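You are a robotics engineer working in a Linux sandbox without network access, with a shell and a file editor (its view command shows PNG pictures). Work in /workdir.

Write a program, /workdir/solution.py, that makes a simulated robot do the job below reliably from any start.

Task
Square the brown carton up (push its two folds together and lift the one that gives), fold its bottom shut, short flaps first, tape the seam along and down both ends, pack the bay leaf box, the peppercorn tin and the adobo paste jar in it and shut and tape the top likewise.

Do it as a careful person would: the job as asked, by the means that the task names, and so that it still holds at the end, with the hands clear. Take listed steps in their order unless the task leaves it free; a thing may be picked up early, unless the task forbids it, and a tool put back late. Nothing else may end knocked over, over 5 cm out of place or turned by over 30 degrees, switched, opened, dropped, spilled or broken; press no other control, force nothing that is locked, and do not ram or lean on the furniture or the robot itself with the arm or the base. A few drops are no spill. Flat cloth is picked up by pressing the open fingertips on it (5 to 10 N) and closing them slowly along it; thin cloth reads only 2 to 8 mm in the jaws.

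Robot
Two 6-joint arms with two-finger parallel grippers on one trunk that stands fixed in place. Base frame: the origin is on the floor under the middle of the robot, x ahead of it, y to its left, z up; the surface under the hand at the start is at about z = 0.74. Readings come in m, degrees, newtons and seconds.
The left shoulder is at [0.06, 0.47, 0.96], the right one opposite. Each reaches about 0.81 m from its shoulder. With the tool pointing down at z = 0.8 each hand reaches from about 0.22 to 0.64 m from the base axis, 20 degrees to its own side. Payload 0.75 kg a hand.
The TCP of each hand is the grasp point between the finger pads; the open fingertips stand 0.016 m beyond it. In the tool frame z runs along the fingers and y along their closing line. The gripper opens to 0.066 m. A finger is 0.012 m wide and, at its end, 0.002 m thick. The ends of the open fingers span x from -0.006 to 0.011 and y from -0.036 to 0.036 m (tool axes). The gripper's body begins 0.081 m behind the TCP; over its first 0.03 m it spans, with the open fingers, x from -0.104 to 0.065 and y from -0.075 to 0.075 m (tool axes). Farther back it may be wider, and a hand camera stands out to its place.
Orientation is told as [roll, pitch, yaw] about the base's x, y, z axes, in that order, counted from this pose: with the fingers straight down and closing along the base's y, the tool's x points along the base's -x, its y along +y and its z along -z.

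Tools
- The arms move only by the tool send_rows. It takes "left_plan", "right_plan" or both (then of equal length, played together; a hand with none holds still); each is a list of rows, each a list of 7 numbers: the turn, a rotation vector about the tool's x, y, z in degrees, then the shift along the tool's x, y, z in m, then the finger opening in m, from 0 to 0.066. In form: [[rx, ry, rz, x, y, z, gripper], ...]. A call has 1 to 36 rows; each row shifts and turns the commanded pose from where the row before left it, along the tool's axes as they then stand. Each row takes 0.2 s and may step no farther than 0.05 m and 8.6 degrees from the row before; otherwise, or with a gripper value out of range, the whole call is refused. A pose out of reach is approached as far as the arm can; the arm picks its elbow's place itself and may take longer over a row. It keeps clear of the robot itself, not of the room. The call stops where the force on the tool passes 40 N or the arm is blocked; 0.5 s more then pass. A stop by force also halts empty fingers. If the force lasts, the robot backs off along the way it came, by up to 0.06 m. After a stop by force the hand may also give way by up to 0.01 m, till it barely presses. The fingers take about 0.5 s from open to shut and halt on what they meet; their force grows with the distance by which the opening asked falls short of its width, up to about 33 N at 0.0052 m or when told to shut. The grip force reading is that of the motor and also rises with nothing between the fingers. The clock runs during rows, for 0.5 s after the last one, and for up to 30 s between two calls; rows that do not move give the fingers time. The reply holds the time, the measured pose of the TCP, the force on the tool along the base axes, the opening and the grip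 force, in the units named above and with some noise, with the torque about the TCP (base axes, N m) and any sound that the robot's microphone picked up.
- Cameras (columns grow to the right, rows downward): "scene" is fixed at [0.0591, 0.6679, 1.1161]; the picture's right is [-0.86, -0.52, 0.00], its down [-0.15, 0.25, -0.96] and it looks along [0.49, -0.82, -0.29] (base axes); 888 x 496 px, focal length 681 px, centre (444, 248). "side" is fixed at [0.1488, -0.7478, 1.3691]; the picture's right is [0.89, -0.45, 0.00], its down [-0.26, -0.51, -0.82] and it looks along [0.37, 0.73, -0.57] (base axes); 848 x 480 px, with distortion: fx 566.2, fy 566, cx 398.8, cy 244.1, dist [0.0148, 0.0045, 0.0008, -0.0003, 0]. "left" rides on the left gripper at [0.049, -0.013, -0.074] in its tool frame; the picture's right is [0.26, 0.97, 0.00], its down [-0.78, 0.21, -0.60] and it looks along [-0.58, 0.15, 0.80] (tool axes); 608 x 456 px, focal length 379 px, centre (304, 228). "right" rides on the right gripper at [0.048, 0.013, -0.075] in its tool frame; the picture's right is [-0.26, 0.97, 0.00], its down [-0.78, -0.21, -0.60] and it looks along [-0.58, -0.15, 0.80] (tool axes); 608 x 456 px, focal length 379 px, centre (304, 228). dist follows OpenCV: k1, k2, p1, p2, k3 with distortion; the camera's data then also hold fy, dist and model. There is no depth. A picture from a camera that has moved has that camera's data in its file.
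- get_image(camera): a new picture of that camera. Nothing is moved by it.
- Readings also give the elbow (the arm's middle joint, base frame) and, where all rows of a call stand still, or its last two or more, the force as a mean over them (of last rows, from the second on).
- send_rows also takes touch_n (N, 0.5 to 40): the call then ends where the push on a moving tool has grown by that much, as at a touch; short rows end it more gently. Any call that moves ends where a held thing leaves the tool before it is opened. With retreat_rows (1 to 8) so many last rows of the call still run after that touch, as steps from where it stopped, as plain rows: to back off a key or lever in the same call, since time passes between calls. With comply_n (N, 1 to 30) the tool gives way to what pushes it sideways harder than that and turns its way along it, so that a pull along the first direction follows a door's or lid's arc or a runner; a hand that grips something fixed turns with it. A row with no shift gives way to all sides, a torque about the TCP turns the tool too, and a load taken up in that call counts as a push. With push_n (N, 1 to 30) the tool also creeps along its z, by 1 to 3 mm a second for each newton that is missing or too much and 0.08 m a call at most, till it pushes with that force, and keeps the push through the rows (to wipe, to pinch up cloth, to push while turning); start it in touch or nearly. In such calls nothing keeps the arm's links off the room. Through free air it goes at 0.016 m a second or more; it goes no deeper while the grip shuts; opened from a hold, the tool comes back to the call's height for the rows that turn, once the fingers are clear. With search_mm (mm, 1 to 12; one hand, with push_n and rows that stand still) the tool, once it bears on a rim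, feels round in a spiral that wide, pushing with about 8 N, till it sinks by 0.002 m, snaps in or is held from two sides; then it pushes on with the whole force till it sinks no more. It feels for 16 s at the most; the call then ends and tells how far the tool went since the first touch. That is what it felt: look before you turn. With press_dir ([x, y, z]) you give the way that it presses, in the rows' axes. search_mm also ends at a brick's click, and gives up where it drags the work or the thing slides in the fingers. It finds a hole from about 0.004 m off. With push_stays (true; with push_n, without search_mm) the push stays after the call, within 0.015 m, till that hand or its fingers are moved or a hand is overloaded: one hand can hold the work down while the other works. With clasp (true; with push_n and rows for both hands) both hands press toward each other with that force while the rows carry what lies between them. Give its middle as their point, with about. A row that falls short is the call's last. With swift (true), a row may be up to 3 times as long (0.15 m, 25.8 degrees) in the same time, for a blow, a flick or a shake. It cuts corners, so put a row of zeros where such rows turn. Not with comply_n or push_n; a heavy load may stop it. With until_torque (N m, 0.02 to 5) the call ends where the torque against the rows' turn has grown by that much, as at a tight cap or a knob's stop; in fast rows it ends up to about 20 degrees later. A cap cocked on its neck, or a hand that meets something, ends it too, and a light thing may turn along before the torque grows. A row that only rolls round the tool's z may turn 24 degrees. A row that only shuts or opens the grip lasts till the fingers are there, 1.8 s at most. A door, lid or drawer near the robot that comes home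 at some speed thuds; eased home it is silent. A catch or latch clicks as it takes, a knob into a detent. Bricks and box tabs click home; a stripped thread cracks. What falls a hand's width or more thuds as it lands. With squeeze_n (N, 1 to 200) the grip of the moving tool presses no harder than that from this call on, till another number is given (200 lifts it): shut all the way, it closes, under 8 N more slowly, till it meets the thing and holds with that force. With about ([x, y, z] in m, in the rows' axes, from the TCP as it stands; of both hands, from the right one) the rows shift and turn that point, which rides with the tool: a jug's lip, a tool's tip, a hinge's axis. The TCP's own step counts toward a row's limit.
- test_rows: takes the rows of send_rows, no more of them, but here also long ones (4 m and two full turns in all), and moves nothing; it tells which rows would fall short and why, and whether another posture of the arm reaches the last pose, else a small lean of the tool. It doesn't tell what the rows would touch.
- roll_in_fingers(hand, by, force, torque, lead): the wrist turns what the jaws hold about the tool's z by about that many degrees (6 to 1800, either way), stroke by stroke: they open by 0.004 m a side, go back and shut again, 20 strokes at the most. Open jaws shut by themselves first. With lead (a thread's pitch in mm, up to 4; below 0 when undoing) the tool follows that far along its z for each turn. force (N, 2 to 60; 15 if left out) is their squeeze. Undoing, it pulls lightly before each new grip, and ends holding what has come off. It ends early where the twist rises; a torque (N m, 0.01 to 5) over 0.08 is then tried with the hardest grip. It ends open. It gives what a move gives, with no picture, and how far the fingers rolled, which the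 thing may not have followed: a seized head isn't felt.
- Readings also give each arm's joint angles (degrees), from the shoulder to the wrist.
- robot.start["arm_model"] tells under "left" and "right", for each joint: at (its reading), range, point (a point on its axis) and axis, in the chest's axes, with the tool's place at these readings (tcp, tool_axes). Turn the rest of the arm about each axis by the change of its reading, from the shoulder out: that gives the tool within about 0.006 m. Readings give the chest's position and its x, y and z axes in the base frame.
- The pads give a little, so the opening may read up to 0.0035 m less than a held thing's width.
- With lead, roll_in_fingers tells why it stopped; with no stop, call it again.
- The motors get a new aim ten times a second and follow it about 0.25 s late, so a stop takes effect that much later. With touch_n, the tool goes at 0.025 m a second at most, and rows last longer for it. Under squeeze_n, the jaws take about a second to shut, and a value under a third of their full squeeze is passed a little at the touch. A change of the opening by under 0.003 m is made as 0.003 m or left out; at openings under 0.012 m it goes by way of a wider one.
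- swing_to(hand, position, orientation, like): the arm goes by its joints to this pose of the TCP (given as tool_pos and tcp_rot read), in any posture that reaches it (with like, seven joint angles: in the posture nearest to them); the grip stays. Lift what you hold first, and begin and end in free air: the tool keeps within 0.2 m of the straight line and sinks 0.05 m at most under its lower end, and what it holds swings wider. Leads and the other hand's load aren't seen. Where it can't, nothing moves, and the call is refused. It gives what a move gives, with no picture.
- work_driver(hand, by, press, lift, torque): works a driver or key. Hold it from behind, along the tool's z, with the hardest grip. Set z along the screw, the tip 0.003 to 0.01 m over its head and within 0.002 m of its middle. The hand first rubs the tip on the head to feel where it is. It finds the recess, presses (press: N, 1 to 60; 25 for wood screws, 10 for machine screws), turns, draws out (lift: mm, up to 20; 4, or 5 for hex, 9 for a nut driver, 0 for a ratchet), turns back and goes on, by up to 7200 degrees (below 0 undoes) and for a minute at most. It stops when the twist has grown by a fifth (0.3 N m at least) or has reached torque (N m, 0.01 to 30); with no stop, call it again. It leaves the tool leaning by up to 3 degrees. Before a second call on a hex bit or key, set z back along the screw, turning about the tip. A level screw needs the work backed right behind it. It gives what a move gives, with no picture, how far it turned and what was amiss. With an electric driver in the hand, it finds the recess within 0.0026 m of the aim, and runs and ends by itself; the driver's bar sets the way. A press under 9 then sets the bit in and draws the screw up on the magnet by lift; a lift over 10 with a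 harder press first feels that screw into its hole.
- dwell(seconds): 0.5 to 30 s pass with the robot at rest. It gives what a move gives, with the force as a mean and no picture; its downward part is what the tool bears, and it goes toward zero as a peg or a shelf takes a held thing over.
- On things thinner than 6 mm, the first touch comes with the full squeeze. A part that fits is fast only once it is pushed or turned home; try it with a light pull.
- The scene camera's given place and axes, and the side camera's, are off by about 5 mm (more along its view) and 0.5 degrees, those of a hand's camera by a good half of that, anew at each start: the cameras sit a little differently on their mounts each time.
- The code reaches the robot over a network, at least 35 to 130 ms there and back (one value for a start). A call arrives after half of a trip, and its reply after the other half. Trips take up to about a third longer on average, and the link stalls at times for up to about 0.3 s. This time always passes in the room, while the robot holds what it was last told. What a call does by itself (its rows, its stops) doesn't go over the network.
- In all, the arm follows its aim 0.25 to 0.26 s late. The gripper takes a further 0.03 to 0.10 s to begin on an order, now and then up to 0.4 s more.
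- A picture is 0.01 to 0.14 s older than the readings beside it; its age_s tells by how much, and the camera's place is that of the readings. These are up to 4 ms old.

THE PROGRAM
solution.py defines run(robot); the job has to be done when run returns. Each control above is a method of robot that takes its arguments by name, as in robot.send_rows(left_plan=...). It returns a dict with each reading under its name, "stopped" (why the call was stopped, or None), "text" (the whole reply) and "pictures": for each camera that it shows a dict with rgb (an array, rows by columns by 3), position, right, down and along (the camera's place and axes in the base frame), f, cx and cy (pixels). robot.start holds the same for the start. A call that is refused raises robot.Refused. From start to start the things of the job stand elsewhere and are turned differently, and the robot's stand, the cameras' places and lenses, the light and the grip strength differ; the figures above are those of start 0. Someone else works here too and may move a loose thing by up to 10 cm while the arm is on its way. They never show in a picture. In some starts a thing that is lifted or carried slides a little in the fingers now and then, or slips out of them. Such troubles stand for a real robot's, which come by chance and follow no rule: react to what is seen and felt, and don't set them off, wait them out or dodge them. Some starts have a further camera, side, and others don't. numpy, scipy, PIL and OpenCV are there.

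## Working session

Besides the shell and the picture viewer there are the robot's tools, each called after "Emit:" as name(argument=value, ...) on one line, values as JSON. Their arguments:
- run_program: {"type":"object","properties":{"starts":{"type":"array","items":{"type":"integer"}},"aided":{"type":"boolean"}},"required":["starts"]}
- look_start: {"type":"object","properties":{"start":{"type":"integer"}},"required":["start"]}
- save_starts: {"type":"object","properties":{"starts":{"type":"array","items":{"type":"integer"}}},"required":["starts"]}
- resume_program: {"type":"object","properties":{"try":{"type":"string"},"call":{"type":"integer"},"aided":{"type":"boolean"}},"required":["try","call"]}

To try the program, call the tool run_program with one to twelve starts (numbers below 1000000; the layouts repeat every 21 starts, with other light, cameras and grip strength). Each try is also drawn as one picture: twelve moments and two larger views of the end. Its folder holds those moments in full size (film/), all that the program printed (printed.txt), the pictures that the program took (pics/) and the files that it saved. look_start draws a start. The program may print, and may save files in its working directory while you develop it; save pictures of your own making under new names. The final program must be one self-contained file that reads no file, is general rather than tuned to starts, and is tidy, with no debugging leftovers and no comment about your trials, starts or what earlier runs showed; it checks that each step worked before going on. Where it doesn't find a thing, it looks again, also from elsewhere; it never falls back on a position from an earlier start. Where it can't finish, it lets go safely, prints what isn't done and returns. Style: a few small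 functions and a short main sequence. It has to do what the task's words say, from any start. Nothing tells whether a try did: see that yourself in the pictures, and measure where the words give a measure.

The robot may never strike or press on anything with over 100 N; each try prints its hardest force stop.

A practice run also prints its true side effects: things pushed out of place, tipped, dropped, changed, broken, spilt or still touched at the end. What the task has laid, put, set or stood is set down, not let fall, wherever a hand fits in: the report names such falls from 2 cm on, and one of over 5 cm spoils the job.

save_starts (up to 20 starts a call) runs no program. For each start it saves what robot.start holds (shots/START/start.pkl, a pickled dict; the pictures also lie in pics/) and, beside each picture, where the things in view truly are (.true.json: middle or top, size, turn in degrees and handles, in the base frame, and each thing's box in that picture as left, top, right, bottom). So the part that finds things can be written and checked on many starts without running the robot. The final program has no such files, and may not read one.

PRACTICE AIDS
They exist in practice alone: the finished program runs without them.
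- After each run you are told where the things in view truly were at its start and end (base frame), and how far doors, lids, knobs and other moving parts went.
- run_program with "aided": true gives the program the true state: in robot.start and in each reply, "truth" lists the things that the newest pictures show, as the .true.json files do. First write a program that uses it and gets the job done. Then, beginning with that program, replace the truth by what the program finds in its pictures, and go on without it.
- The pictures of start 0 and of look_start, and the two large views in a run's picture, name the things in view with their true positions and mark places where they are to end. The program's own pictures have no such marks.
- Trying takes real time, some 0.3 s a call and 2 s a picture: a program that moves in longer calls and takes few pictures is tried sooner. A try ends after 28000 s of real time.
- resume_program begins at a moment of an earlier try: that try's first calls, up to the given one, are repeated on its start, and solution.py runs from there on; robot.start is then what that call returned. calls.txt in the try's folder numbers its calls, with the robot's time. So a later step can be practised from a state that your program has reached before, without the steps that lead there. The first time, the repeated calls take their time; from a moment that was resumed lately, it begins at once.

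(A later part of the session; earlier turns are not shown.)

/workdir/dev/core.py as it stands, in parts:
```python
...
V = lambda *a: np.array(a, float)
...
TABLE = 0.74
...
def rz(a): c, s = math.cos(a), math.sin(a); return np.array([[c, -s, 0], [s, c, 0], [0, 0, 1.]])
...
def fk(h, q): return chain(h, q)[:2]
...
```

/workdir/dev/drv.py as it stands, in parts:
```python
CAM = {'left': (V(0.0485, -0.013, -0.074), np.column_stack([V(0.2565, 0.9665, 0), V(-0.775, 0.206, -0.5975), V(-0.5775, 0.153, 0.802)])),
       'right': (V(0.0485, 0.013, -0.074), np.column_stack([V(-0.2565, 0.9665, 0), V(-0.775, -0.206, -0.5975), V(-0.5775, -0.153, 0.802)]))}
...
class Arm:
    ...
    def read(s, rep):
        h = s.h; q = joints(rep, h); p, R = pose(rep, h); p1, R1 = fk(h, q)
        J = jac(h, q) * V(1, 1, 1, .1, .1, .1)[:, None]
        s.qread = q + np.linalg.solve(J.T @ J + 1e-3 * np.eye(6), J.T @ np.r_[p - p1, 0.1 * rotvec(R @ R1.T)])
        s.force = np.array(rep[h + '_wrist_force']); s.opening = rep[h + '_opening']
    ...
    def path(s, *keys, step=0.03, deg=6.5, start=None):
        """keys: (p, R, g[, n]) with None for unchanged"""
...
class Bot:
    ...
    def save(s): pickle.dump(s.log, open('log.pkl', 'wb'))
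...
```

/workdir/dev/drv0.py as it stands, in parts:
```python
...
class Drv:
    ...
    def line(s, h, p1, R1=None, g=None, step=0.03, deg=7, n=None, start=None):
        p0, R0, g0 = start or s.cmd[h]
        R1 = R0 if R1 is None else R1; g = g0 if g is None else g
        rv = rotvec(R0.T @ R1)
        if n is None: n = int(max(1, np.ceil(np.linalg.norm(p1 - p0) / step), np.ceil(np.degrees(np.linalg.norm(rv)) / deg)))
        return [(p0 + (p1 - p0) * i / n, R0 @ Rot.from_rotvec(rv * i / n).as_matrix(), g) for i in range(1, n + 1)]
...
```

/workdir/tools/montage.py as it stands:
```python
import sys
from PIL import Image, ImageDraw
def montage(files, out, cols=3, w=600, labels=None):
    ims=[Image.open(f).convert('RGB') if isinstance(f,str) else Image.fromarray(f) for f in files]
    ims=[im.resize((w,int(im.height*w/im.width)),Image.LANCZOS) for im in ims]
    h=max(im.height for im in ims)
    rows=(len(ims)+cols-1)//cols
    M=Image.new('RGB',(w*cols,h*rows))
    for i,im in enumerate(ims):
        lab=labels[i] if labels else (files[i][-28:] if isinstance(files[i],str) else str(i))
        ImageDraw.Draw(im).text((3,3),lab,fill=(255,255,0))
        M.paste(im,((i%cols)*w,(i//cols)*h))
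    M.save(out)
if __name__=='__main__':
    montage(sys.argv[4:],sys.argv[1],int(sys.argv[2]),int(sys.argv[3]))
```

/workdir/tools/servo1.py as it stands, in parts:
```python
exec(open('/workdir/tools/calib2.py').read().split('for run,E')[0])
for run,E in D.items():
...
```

Emit:
resume_program(try="005_start6", call=13, aided=true)

```text
start 6: the program ran to its end; ended at 34 s after 20 calls; force stops 1, the hardest at 40 N; side effects: parcel back is still touched; parcel left is still touched; parcel gun is still touched; picture: runs/006_start6/film.png
truly, at the start (base frame, m): brown carton middle [0.397, -0.098, 0.742], turned -81.0 degrees; bay leaf box middle [0.381, 0.252, 0.762], turned 76.0 degrees; brown carton inside top [0.353, -0.105, 0.818], turned -81.0 degrees; peppercorn tin middle [0.457, 0.227, 0.764], turned 72.0 degrees; adobo paste jar middle [0.533, 0.201, 0.764], turned 72.0 degrees; pink tray middle [0.457, 0.227, 0.747], turned 72.0 degrees; brown carton left bottom flap middle [0.308, -0.077, 0.748], turned to 0.0 degrees (shut 90.0, open 0.0); brown carton front bottom flap middle [0.31, -0.112, 0.742], turned to 0.0 degrees (shut 90.0, open 0.0); brown carton left wall middle [0.392, -0.063, 0.748], turned to 2.0 degrees (shut 90.0, open 0.0); brown carton back bottom flap middle [0.334, -0.26, 0.751], turned to 0.0 degrees (shut 90.0, open 0.0); brown carton back wall middle [0.422, -0.245, 0.751], turned to 178.0 degrees (shut 90.0, open 0.0); brown carton left top flap middle [0.476, -0.049, 0.748], turned to 0.0 degrees (shut 90.0, open 0.0); brown carton front top flap middle [0.485, -0.083, 0.742], turned to 0.0 degrees (shut 90.0, open 0.0); brown carton back top flap middle [0.509, -0.231, 0.751], turned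 to 0.0 degrees (shut 90.0, open 0.0); leaflet middle [0.68, -0.208, 0.873], turned -92.0 degrees; red tape gun middle [0.425, -0.502, 0.769], turned 1.0 degrees
truly, at the end (base frame, m): bay leaf box middle [0.381, 0.252, 0.762], turned 76.0 degrees; brown carton inside top [0.35, -0.088, 0.819], turned -81.0 degrees; peppercorn tin middle [0.457, 0.227, 0.764], turned 72.0 degrees; adobo paste jar middle [0.533, 0.201, 0.764], turned 72.0 degrees; brown carton left wall middle [0.389, -0.045, 0.749], turned to 2.0 degrees (shut 90.0, open 0.0); brown carton right wall middle [0.425, -0.263, 0.744], turned to 2.0 degrees (shut 90.0, open 0.0); brown carton left top flap middle [0.472, -0.032, 0.749], turned to 0.0 degrees (shut 90.0, open 0.0); brown carton left bottom flap middle [0.305, -0.059, 0.749], turned to 0.0 degrees (shut 90.0, open 0.0); brown carton front top flap middle [0.482, -0.065, 0.743], turned to 0.0 degrees (shut 90.0, open 0.0); brown carton back wall middle [0.419, -0.228, 0.751], turned to 178.0 degrees (shut 90.0, open 0.0); brown carton front bottom flap middle [0.307, -0.095, 0.743], turned to 0.0 degrees (shut 90.0, open 0.0); red tape gun middle [0.426, -0.474, 0.772], turned 0.0 degrees; brown carton back top flap middle [0.507, -0.213, 0.751], turned to 0.0 degrees (shut 90.0, open 0.0); brown carton back bottom flap middle [0.331, -0.243, 0.751], turned to 0.0 degrees (shut 90.0, open 0.0); pink tray middle [0.457, 0.227, 0.747], turned 72.0 degrees; leaflet middle [0.68, -0.208, 0.873], turned -92.0 degrees
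truly, parts that move: brown carton left bottom flap turns from 90 (shut) to 0 (open) degrees: 0 at the start, 0 to 0 on the way, 0 at the end; brown carton front bottom flap turns from 90 (shut) to 0 (open) degrees: 0 at the start, 0 to 0 on the way, 0 at the end; brown carton left wall turns from 90 (shut) to 0 (open) degrees: 2 at the start, 2 to 2 on the way, 2 at the end; brown carton back bottom flap turns from 90 (shut) to 0 (open) degrees: 0 at the start, 0 to 0 on the way, 0 at the end; brown carton back wall turns from 90 (shut) to 0 (open) degrees: 178 at the start, 178 to 178 on the way, 178 at the end; brown carton left top flap turns from 90 (shut) to 0 (open) degrees: 0 at the start, 0 to 0 on the way, 0 at the end; brown carton front top flap turns from 90 (shut) to 0 (open) degrees: 0 at the start, 0 to 0 on the way, 0 at the end; brown carton back top flap turns from 90 (shut) to 0 (open) degrees: 0 at the start, 0 to 0 on the way, 0 at the end
] o0 wall 2.0 bot [0.0, None, 0.0, 0.0] top [0.0, None, 0.0, 0.0] [0.397, -0.098, 0.742] -81.0 0
[-0.1099  0.0013  0.0082] [0.2684 0.0086 0.0133]
  call 9 stops so far: 1, the hardest at 40 N
[9] in 0.005 t=25.8 l:err[ 2 -1  9] F[-6  8  5] o0 r:err[ 10 -10  14] F[ 5 -5 25] o0 wall 2.0 bot [0.0, None, 0.0, 0.0] top [0.0, None, 0.0, 0.0] [0.397, -0.098, 0.742] -81.0 0
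[-0.1083  0.0018  0.008 ] [0.2684 0.0095 0.013 ]
  call 10 stops so far: 1, the hardest at 40 N
[10] in 0.01 t=27.0 l:err[ 1 -1  9] F[-7  8  3] o0 r:err[ 12 -15  14] F[ 6 -7 23] o0 wall 2.0 bot [0.0, None, 0.0, 0.0] top [0.0, None, 0.0, 0.0] [0.397, -0.098, 0.742] -81.0 0
[-0.1056  0.0012  0.0085] [0.2686 0.0104 0.0128]
  call 11 stops so far: 1, the hardest at 40 N
[11] in 0.015 t=28.2 l:err[2 0 9] F[-7  8  4] o0 r:err[ 13 -16  14] F[ 6 -6 21] o0 wall 2.0 bot [0.0, None, 0.0, 0.0] top [0.0, None, 0.0, 0.0] [0.397, -0.098, 0.742] -81.0 0
[-0.104   0.0016  0.0085] [0.2653 0.0108 0.0128]
  call 12 stops so far: 1, the hardest at 40 N
[12] in 0.02 t=29.3 l:err[ 2  0 10] F[-6  7  5] o0 r:err[ 14 -19  13] F[ 6 -9 20] o0 wall 2.0 bot [0.0, None, 0.0, 0.0] top [0.0, None, 0.0, 0.0] [0.397, -0.097, 0.742] -80.0 0
[-0.1015  0.0016  0.0089] [0.2631 0.0116 0.0124]
  call 13 stops so far: 1, the hardest at 40 N
[13] in 0.025 t=30.5 l:err[ 2  0 11] F[-6 10  5] o0 r:err[ 14 -19  14] F[ 8 -8 16] o0 wall 2.0 bot [0.0, None, 0.0, 0.0] top [0.0, None, 0.0, 0.0] [0.396, -0.093, 0.742] -80.0 0
[-0.0994  0.0025  0.01  ] [0.258  0.0114 0.0126]
  call 14 stops so far: 1, the hardest at 40 N
[14] in 0.03 t=31.7 l:err[ 3  1 11] F[-7  8  5] o0 r:err[ 14 -20  14] F[ 5 -9 17] o0 wall 2.0 bot [0.0, None, 0.0, 0.0] top [0.0, None, 0.0, 0.0] [0.396, -0.089, 0.742] -80.0 0
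[-0.097   0.0029  0.01  ] [0.2544 0.0114 0.0125]
  call 15 stops so far: 1, the hardest at 40 N
[15] in 0.035 t=32.8 l:err[ 3  1 11] F[-6  8  6] o0 r:err[ 14 -24  13] F[  6 -10  18] o0 wall 2.0 bot [0.0, None, 0.0, 0.0] top [0.0, None, 0.0, 0.0] [0.395, -0.088, 0.743] -80.0 0
[-0.0947  0.0031  0.0104] [0.2531 0.0114 0.0121]
  call 16 stops so far: 1, the hardest at 40 N
[16] in 0.04 t=34.0 l:err[ 3  2 12] F[-6  8  5] o0 r:err[ 13 -20  13] F[ 7 -9 17] o0 wall 2.0 bot [0.0, None, 0.0, 0.0] top [0.0, None, 0.0, 0.0] [0.394, -0.08, 0.743] -81.0 0
[-0.0931  0.0039  0.0108] [0.2444 0.0109 0.0124]
[20]  t=34.0 l:err[ 3  2 12] F[-6  8  5] o0 r:err[ 13 -20  13] F[ 7 -9 17] o0 wall 2.0 bot [0.0, None, 0.0, 0.0] top [0.0, None, 0.0, 0.0] [0.394, -0.08, 0.743] -81.0 0
```

```bash
cd /workdir; ls runs; cat runs/006*/printed.txt | cut -c1-150; cat runs/006*/calls.txt | head -20
```

```text
002_start1
003_start6
004_start10
004_start18
004_start6
005_start6
006_start6
[1] above t=18.4 l:err[0 5 5] F[ 1 -1  3] o0 r:err[1 1 1] F[ 1 -1 -4] o0 wall 2.0 bot [0.0, None, 0.0, 0.0] top [0.0, None, 0.0, 0.0] [0.397, -0.098, 
[5] settled t=22.1 l:err[ 0 -1 -1] F[-5  6  3] o0 r:err[3 1 2] F[-1  2 24] o0 wall 2.0 bot [0.0, None, 0.0, 0.0] top [0.0, None, 0.0, 0.0] [0.397, -0.
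STOPPED 6 stopped in row 3 (right hand): the force on the tool passed its limit at 40 N (the readings are from after the stop); the commanded pose is 
  call 6 stops so far: 1, the hardest at 40 N
  call 6 stopped in row 3 (right hand): the force on the tool passed its limit at 40 N (the readings are from after the stop); the commanded pose is n
[6] down t=23.4 l:err[0 0 0] F[ 2 -2 -4] o0 r:err[0 0 0] F[-1  0  2] o0 wall 2.0 bot [0.0, None, 0.0, 0.0] top [0.0, None, 0.0, 0.0] [0.397, -0.098, 0
  call 8 stops so far: 1, the hardest at 40 N
[8] in 0 t=24.6 l:err[ 1 -2  9] F[-7  8  3] o0 r:err[ 9 -5 14] F[ 4 -4 28] o0 wall 2.0 bot [0.0, None, 0.0, 0.0] top [0.0, None, 0.0, 0.0] [0.397, -0.
[-0.1099  0.0013  0.0082] [0.2684 0.0086 0.0133]
  call 9 stops so far: 1, the hardest at 40 N
[9] in 0.005 t=25.8 l:err[ 2 -1  9] F[-6  8  5] o0 r:err[ 10 -10  14] F[ 5 -5 25] o0 wall 2.0 bot [0.0, None, 0.0, 0.0] top [0.0, None, 0.0, 0.0] [0.3
[-0.1083  0.0018  0.008 ] [0.2684 0.0095 0.013 ]
  call 10 stops so far: 1, the hardest at 40 N
[10] in 0.01 t=27.0 l:err[ 1 -1  9] F[-7  8  3] o0 r:err[ 12 -15  14] F[ 6 -7 23] o0 wall 2.0 bot [0.0, None, 0.0, 0.0] top [0.0, None, 0.0, 0.0] [0.3
[-0.1056  0.0012  0.0085] [0.2686 0.0104 0.0128]
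  call 11 stops so far: 1, the hardest at 40 N
[11] in 0.015 t=28.2 l:err[2 0 9] F[-7  8  4] o0 r:err[ 13 -16  14] F[ 6 -6 21] o0 wall 2.0 bot [0.0, None, 0.0, 0.0] top [0.0, None, 0.0, 0.0] [0.397
[-0.104   0.0016  0.0085] [0.2653 0.0108 0.0128]
  call 12 stops so far: 1, the hardest at 40 N
[12] in 0.02 t=29.3 l:err[ 2  0 10] F[-6  7  5] o0 r:err[ 14 -19  13] F[ 6 -9 20] o0 wall 2.0 bot [0.0, None, 0.0, 0.0] top [0.0, None, 0.0, 0.0] [0.3
[-0.1015  0.0016  0.0089] [0.2631 0.0116 0.0124]
  call 13 stops so far: 1, the hardest at 40 N
[13] in 0.025 t=30.5 l:err[ 2  0 11] F[-6 10  5] o0 r:err[ 14 -19  14] F[ 8 -8 16] o0 wall 2.0 bot [0.0, None, 0.0, 0.0] top [0.0, None, 0.0, 0.0] [0.
[-0.0994  0.0025  0.01  ] [0.258  0.0114 0.0126]
  call 14 stops so far: 1, the hardest at 40 N
[14] in 0.03 t=31.7 l:err[ 3  1 11] F[-7  8  5] o0 r:err[ 14 -20  14] F[ 5 -9 17] o0 wall 2.0 bot [0.0, None, 0.0, 0.0] top [0.0, None, 0.0, 0.0] [0.3
[-0.097   0.0029  0.01  ] [0.2544 0.0114 0.0125]
  call 15 stops so far: 1, the hardest at 40 N
[15] in 0.035 t=32.8 l:err[ 3  1 11] F[-6  8  6] o0 r:err[ 14 -24  13] F[  6 -10  18] o0 wall 2.0 bot [0.0, None, 0.0, 0.0] top [0.0, None, 0.0, 0.0] 
[-0.0947  0.0031  0.0104] [0.2531 0.0114 0.0121]
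  call 16 stops so far: 1, the hardest at 40 N
[16] in 0.04 t=34.0 l:err[ 3  2 12] F[-6  8  5] o0 r:err[ 13 -20  13] F[ 7 -9 17] o0 wall 2.0 bot [0.0, None, 0.0, 0.0] top [0.0, None, 0.0, 0.0] [0.3
[-0.0931  0.0039  0.0108] [0.2444 0.0109 0.0124]
[20]  t=34.0 l:err[ 3  2 12] F[-6  8  5] o0 r:err[ 13 -20  13] F[ 7 -9 17] o0 wall 2.0 bot [0.0, None, 0.0, 0.0] top [0.0, None, 0.0, 0.0] [0.394, -0.
1 5.0 s send_rows
2 5.8 s send_rows
3 6.5 s send_rows
4 7.3 s send_rows
5 7.3 s get_image
6 10.8 s send_rows
7 10.9 s get_image
8 11.0 s get_image
9 12.3 s send_rows
10 12.4 s get_image
11 14.0 s send_rows
12 14.0 s get_image
13 14.1 s get_image
14 18.4 s send_rows
15 19.8 s send_rows
16 20.6 s send_rows
17 21.4 s send_rows
18 22.1 s send_rows
19 23.4 s send_rows
20 23.4 s get_image
```

```bash
cd /workdir; ls -la --time-style=full-iso runs/006_start6 | cut -c24-; python3 - <<'E'
from PIL import Image
import glob
f=sorted(glob.glob('runs/006_start6/pics/*_scene.png'))[-1]; g=sorted(glob.glob('runs/006_start6/pics/*_side.png'))[-1]
M=Image.new('RGB',(1800,1300))
M.paste(Image.open(f).crop((330,40,700,340)).resize((900,730),Image.LANCZOS),(0,0))
M.paste(Image.open(g).crop((160,180,530,480)).resize((900,730),Image.LANCZOS),(900,0))
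M.paste(Image.open('runs/005_start6/pics/006_right.png').crop((220,20,520,305)).resize((600,570),Image.LANCZOS).point(lambda v:int(255*(v/255)**0.5)),(0,730))
M.paste(Image.open('runs/005_start6/pics/009_right.png').crop((200,20,500,305)).resize((600,570),Image.LANCZOS).point(lambda v:int(255*(v/255)**0.5)),(600,730))
M.save('view/a.png')
E
```

```text
t    4096 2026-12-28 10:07:58.121192394 +0000 .
t    4096 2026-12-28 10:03:41.653181577 +0000 ..
t     646 1970-01-01 00:00:00.000000000 +0000 calls.txt
t    4096 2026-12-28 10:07:58.113192394 +0000 film
t  910196 1970-01-01 00:00:00.000000000 +0000 film.png
t 6386270 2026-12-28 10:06:14.635116078 +0000 log.pkl
t    4096 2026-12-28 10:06:14.623133219 +0000 pics
t    3505 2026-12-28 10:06:14.629188029 +0000 printed.txt
t   10933 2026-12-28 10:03:41.662945894 +0000 solution.py
```

View /workdir/view/a.png

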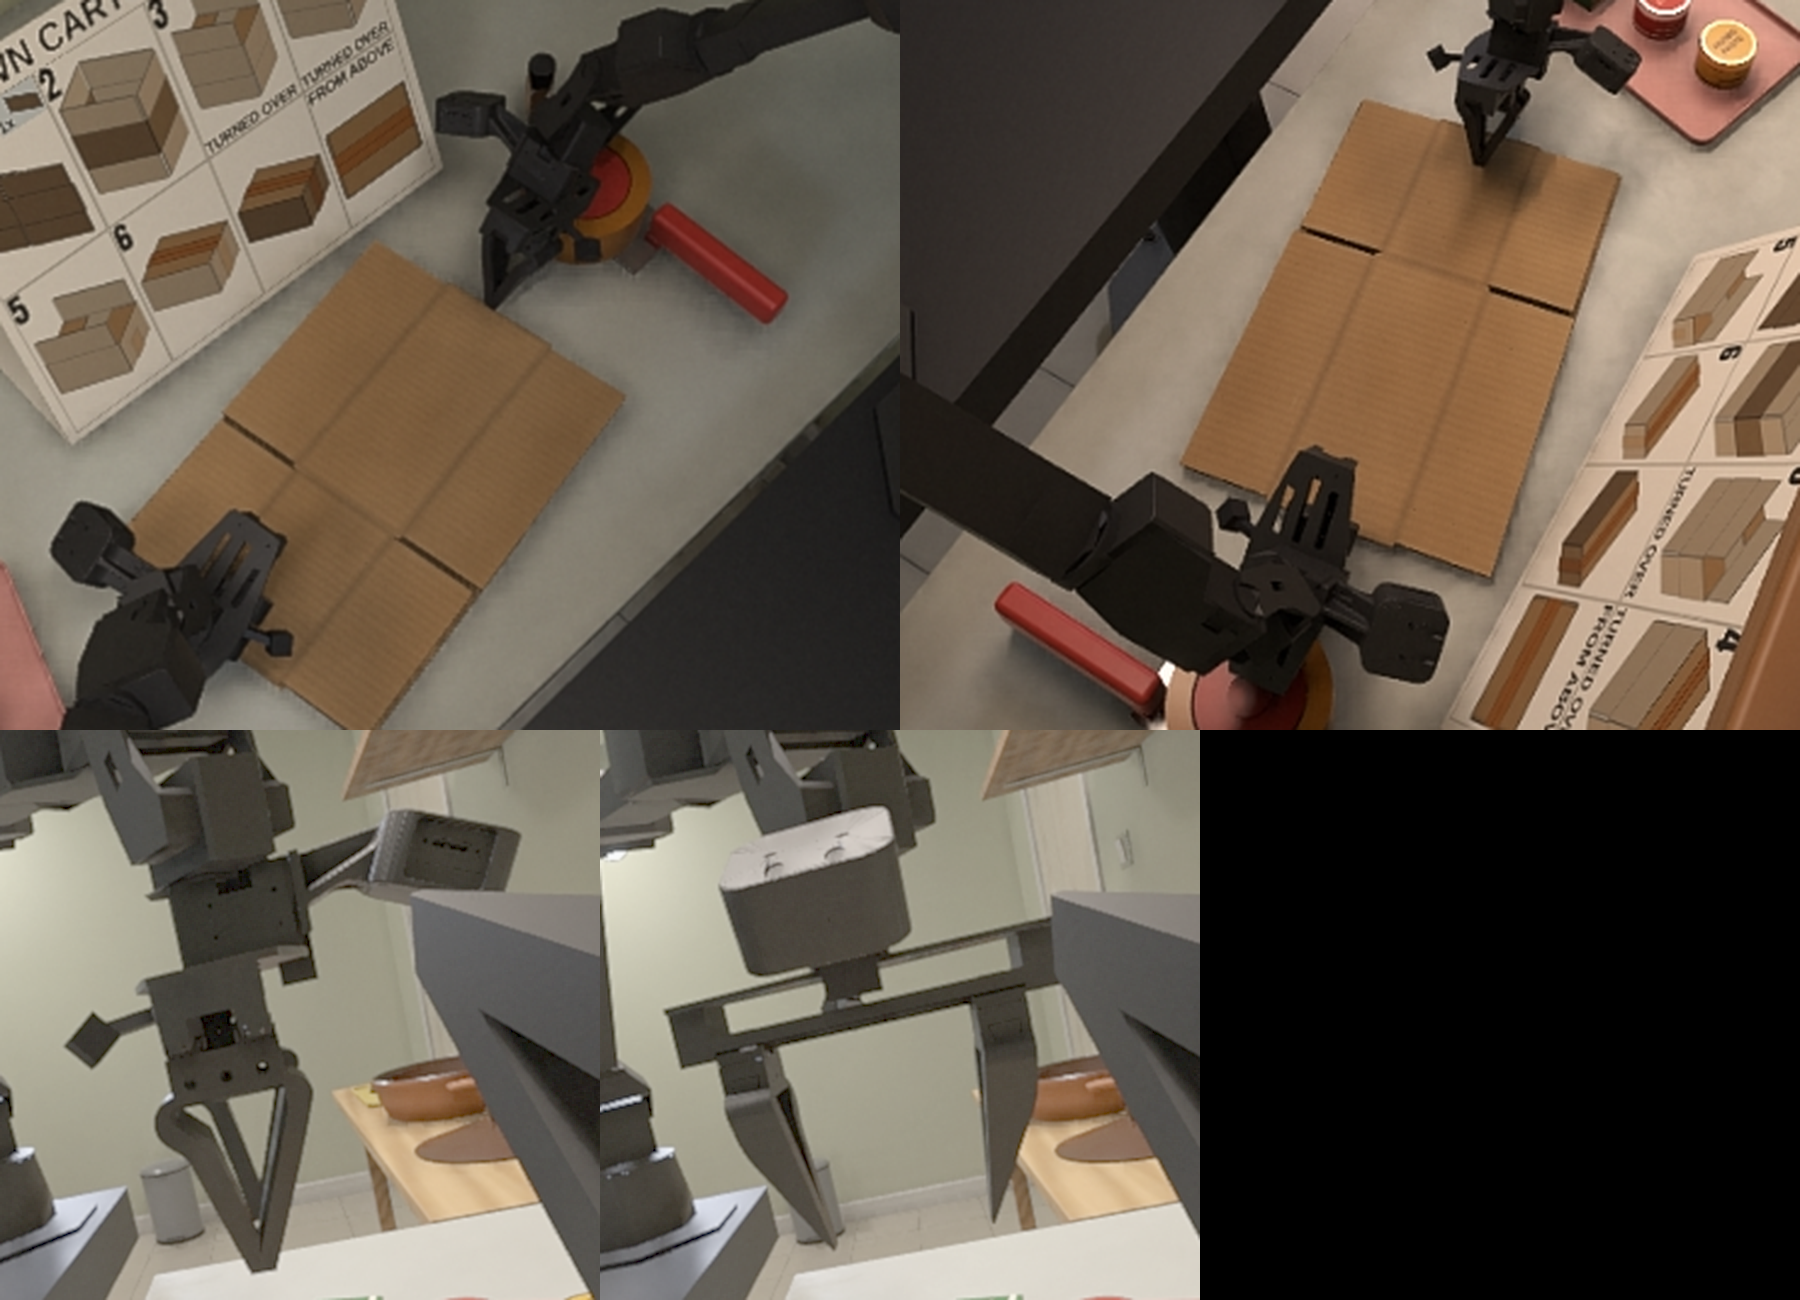

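```bash
cd /workdir; cat > tools/common.py <<'E'
import sys; sys.path.insert(0,'/workdir/tools')
exec(open('/workdir/dev/core.py').read()); exec(open('/workdir/dev/drv.py').read())
from montage import montage
def camRT(c): return np.array(c['position']), np.column_stack([c['right'],c['down'],c['along']])
def proj(c,P,pos=None,C=None):
    if pos is None: pos,C=camRT(c)
    v=(np.atleast_2d(P)-pos)@C; x=v[:,:2]/v[:,2:]
    if 'dist' in c:
        k1,k2,p1,p2,k3=c['dist']; r2=(x**2).sum(1); a,b=x[:,0],x[:,1]; k=1+k1*r2+k2*r2**2+k3*r2**3
        x=np.column_stack([a*k+2*p1*a*b+p2*(r2+2*a*a), b*k+p1*(r2+2*b*b)+2*p2*a*b])
    return x*[c['f'],c.get('fy',c['f'])]+[c['cx']-0.5,c['cy']-0.5]
def carton_frame(truth):
    T={t['name']:t for t in truth}
    t=T['brown carton']; return np.array(t['centre']), rz(np.radians(t['yaw']))
MOUNT6={'right':(V(-4.8,.3,3.2)/1000,np.radians([0,.2,0])),'left':(V(-2.6,-3.1,3.3)/1000,np.radians([.1,.2,0]))}
def truecam6(e,h):
    a=e['arms'][h]; p,R=fk(h,a['qread']+a['off']); t,r=MOUNT6[h]
    return p+R@(CAM[h][0]+t), R@Rot.from_rotvec(r).as_matrix()@CAM[h][1]
def rectify(cam,pos,C,o,ea,eb,ra,rb,res,grid=0.01,gamma=1):
    a=np.arange(ra[0],ra[1],res); b=np.arange(rb[1],rb[0],-res); A,B=np.meshgrid(a,b)
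    u=proj(cam,(o+A[...,None]*ea+B[...,None]*eb).reshape(-1,3),pos,C).reshape(*A.shape,2).astype(np.float32)
    im=cv2.remap(cam['rgb'],u[...,0],u[...,1],cv2.INTER_CUBIC); im=(255*(im/255.)**gamma).astype(np.uint8)
    if grid:
        ov=im.copy()
        for k in range(int(np.ceil(ra[0]/grid)),int(ra[1]/grid)+1):
            x=int(round((k*grid-ra[0])/res)); cv2.line(ov,(x,0),(x,len(b)),(0,255,255) if k%5==0 else (0,90,255),1)
        for k in range(int(np.ceil(rb[0]/grid)),int(rb[1]/grid)+1):
            y=int(round((rb[1]-k*grid)/res)); cv2.line(ov,(0,y),(len(a),y),(0,255,255) if k%5==0 else (0,90,255),1)
        im=cv2.addWeighted(im,0.7,ov,0.3,0)
        for k in range(int(np.ceil(ra[0]/grid/5)),int(ra[1]/grid/5)+1): cv2.putText(im,str(int(round(k*5000*grid))),(int((k*5*grid-ra[0])/res),12),0,0.45,(255,255,0))
        for k in range(int(np.ceil(rb[0]/grid/5)),int(rb[1]/grid/5)+1): cv2.putText(im,str(int(round(k*5000*grid))),(0,int((rb[1]-k*5*grid)/res)),0,0.45,(255,255,0))
    return im
E
python3 - <<'E'
exec(open('tools/common.py').read())
L=pickle.load(open('runs/005_start6/log.pkl','rb'))
E=[e for e in L if e['kind']=='pic' and e['cam']=='right']
ims=[]
for e,ax in ((E[0],0),(E[1],1)):
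    a=e['arms']['left']; p,R=fk('left',a['qread']+a['off']); pos,C=truecam6(e,'right')
    print(R.T@(pos-p))
    ims.append(rectify(e['rep']['pictures']['right'],pos,C,p,R[:,ax],-R[:,2],(-0.16,0.11),(-0.03,0.25),0.0003,gamma=0.5))
cv2.imwrite('view/a.png',np.hstack(ims)[...,::-1])
E
```

```text
[-0.0126 -0.3139 -0.0876]
[-0.3144  0.0153 -0.0848]
```

View /workdir/view/a.png

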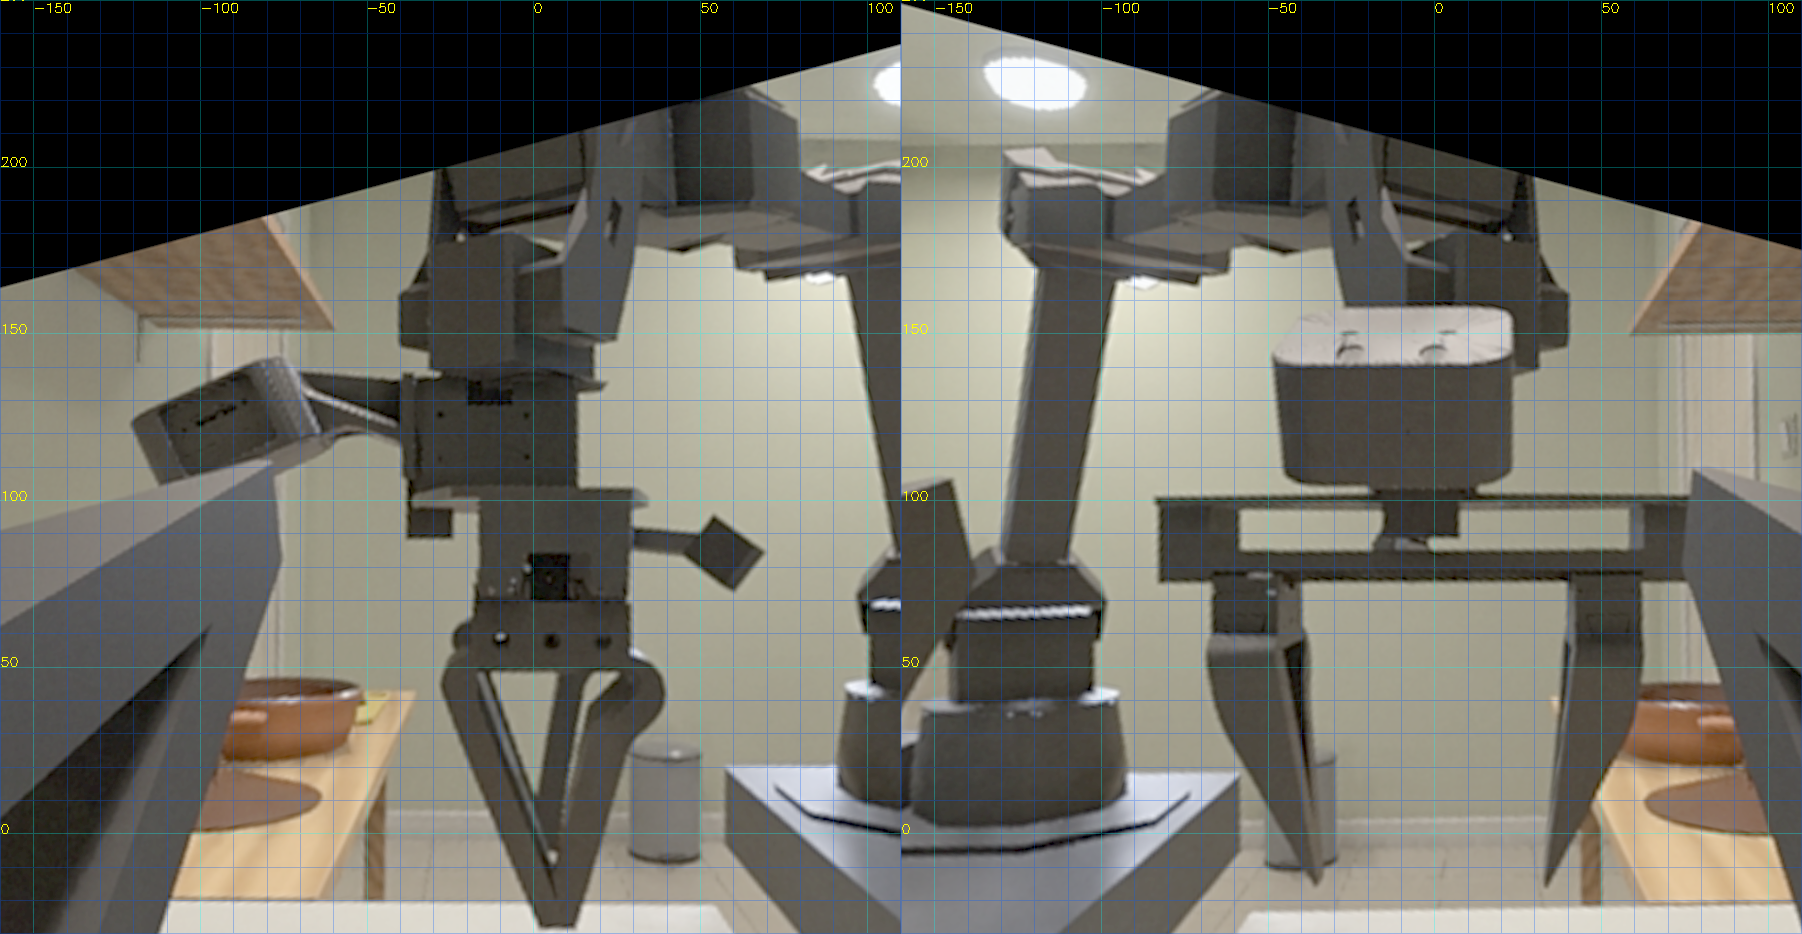

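Emit:
save_starts(starts=[20,21,27,48])

```text
shots/20: start.pkl, pics/000_scene.true.json, pics/000_right.true.json, pics/000_left.true.json, pics/000_side.true.json
shots/21: start.pkl, pics/000_scene.true.json, pics/000_right.true.json, pics/000_left.true.json, pics/000_side.true.json
shots/27: start.pkl, pics/000_scene.true.json, pics/000_right.true.json, pics/000_left.true.json, pics/000_side.true.json
shots/48: start.pkl, pics/000_scene.true.json, pics/000_right.true.json, pics/000_left.true.json, pics/000_side.true.json
```

```bash
cd /workdir; python3 - <<'E'
exec(open('tools/common.py').read())
ims=[]
for s in range(21):
    d=pickle.load(open(f'shots/{s}/start.pkl','rb')); best=None
    for k in ('scene','side'):
        c=d['pictures'][k]; im=rectify(c,*camRT(c),V(0,0,TABLE),-Y,X,(-0.5,0.85),(0.05,0.85),0.003,grid=0)
        if best is None: best=im
        else:
            m=(best.max(2)<75)&(im.max(2)>best.max(2)); best[m]=im[m]
    for x in (0.2,0.3,0.4,0.5,0.6,0.7): cv2.line(best,(0,int((0.85-x)/0.003)),(450,int((0.85-x)/0.003)),(0,200,255) if x==0.5 else (0,90,160),1)
    for y in (0.2,0,-0.2,-0.4,-0.6): cv2.line(best,(int((0.5-y)/0.003),0),(int((0.5-y)/0.003),270),(0,200,255) if y==0 else (0,90,160),1)
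    ims.append(best)
montage(ims,'view/a.png',4,450)
for s in (0,21,6,27,48):
    d=pickle.load(open(f'shots/{s}/start.pkl','rb')); print(s,list(d['pictures']),d['pictures']['scene']['position'],d['left_tool_pos'])
    import json; print([(t['name'],t['centre'],t['yaw']) for t in json.load(open(f'shots/{s}/pics/000_scene.true.json'))['things'] if 'size' in t and 'centre' in t])
E
```

```text
0 ['scene', 'right', 'left', 'side'] [0.0591 0.6679 1.1161] [0.3989, 0.2198, 0.998]
[('brown carton', [0.483, -0.139, 0.742], -95.0), ('bay leaf box', [0.592, 0.153, 0.762], -111.0), ('peppercorn tin', [0.519, 0.186, 0.764], -115.0), ('adobo paste jar', [0.446, 0.219, 0.764], -115.0), ('pink tray', [0.519, 0.186, 0.747], -115.0)]
21 ['scene', 'right', 'left', 'side'] [0.3228 0.0535 1.7638] [0.3136, 0.1639, 1.0702]
[('brown carton', [0.483, -0.139, 0.742], -95.0), ('bay leaf box', [0.592, 0.153, 0.762], -111.0), ('peppercorn tin', [0.519, 0.186, 0.764], -115.0), ('adobo paste jar', [0.446, 0.219, 0.764], -115.0)]
6 ['scene', 'right', 'left', 'side'] [0.1258 0.2293 1.7025] [0.4345, 0.2233, 0.9687]
[('brown carton', [0.397, -0.098, 0.742], -81.0), ('bay leaf box', [0.381, 0.252, 0.762], 76.0), ('peppercorn tin', [0.457, 0.227, 0.764], 72.0), ('adobo paste jar', [0.533, 0.201, 0.764], 72.0), ('pink tray', [0.457, 0.227, 0.747], 72.0), ('leaflet', [0.68, -0.208, 0.873], -92.0), ('red tape gun', [0.425, -0.502, 0.769], 1.0)]
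27 ['scene', 'right', 'left', 'side'] [-0.2073  0.5498  1.2327] [0.3766, 0.1797, 0.9739]
[('brown carton', [0.397, -0.098, 0.742], -81.0), ('bay leaf box', [0.381, 0.252, 0.762], 76.0), ('peppercorn tin', [0.457, 0.227, 0.764], 72.0), ('adobo paste jar', [0.533, 0.201, 0.764], 72.0), ('pink tray', [0.457, 0.227, 0.747], 72.0)]
48 ['scene', 'right', 'left', 'side'] [0.7249 1.0886 1.1702] [0.3586, 0.215, 1.0522]
[('brown carton', [0.397, -0.098, 0.742], -81.0), ('bay leaf box', [0.381, 0.252, 0.762], 76.0), ('peppercorn tin', [0.457, 0.227, 0.764], 72.0), ('adobo paste jar', [0.533, 0.201, 0.764], 72.0), ('pink tray', [0.457, 0.227, 0.747], 72.0)]
```

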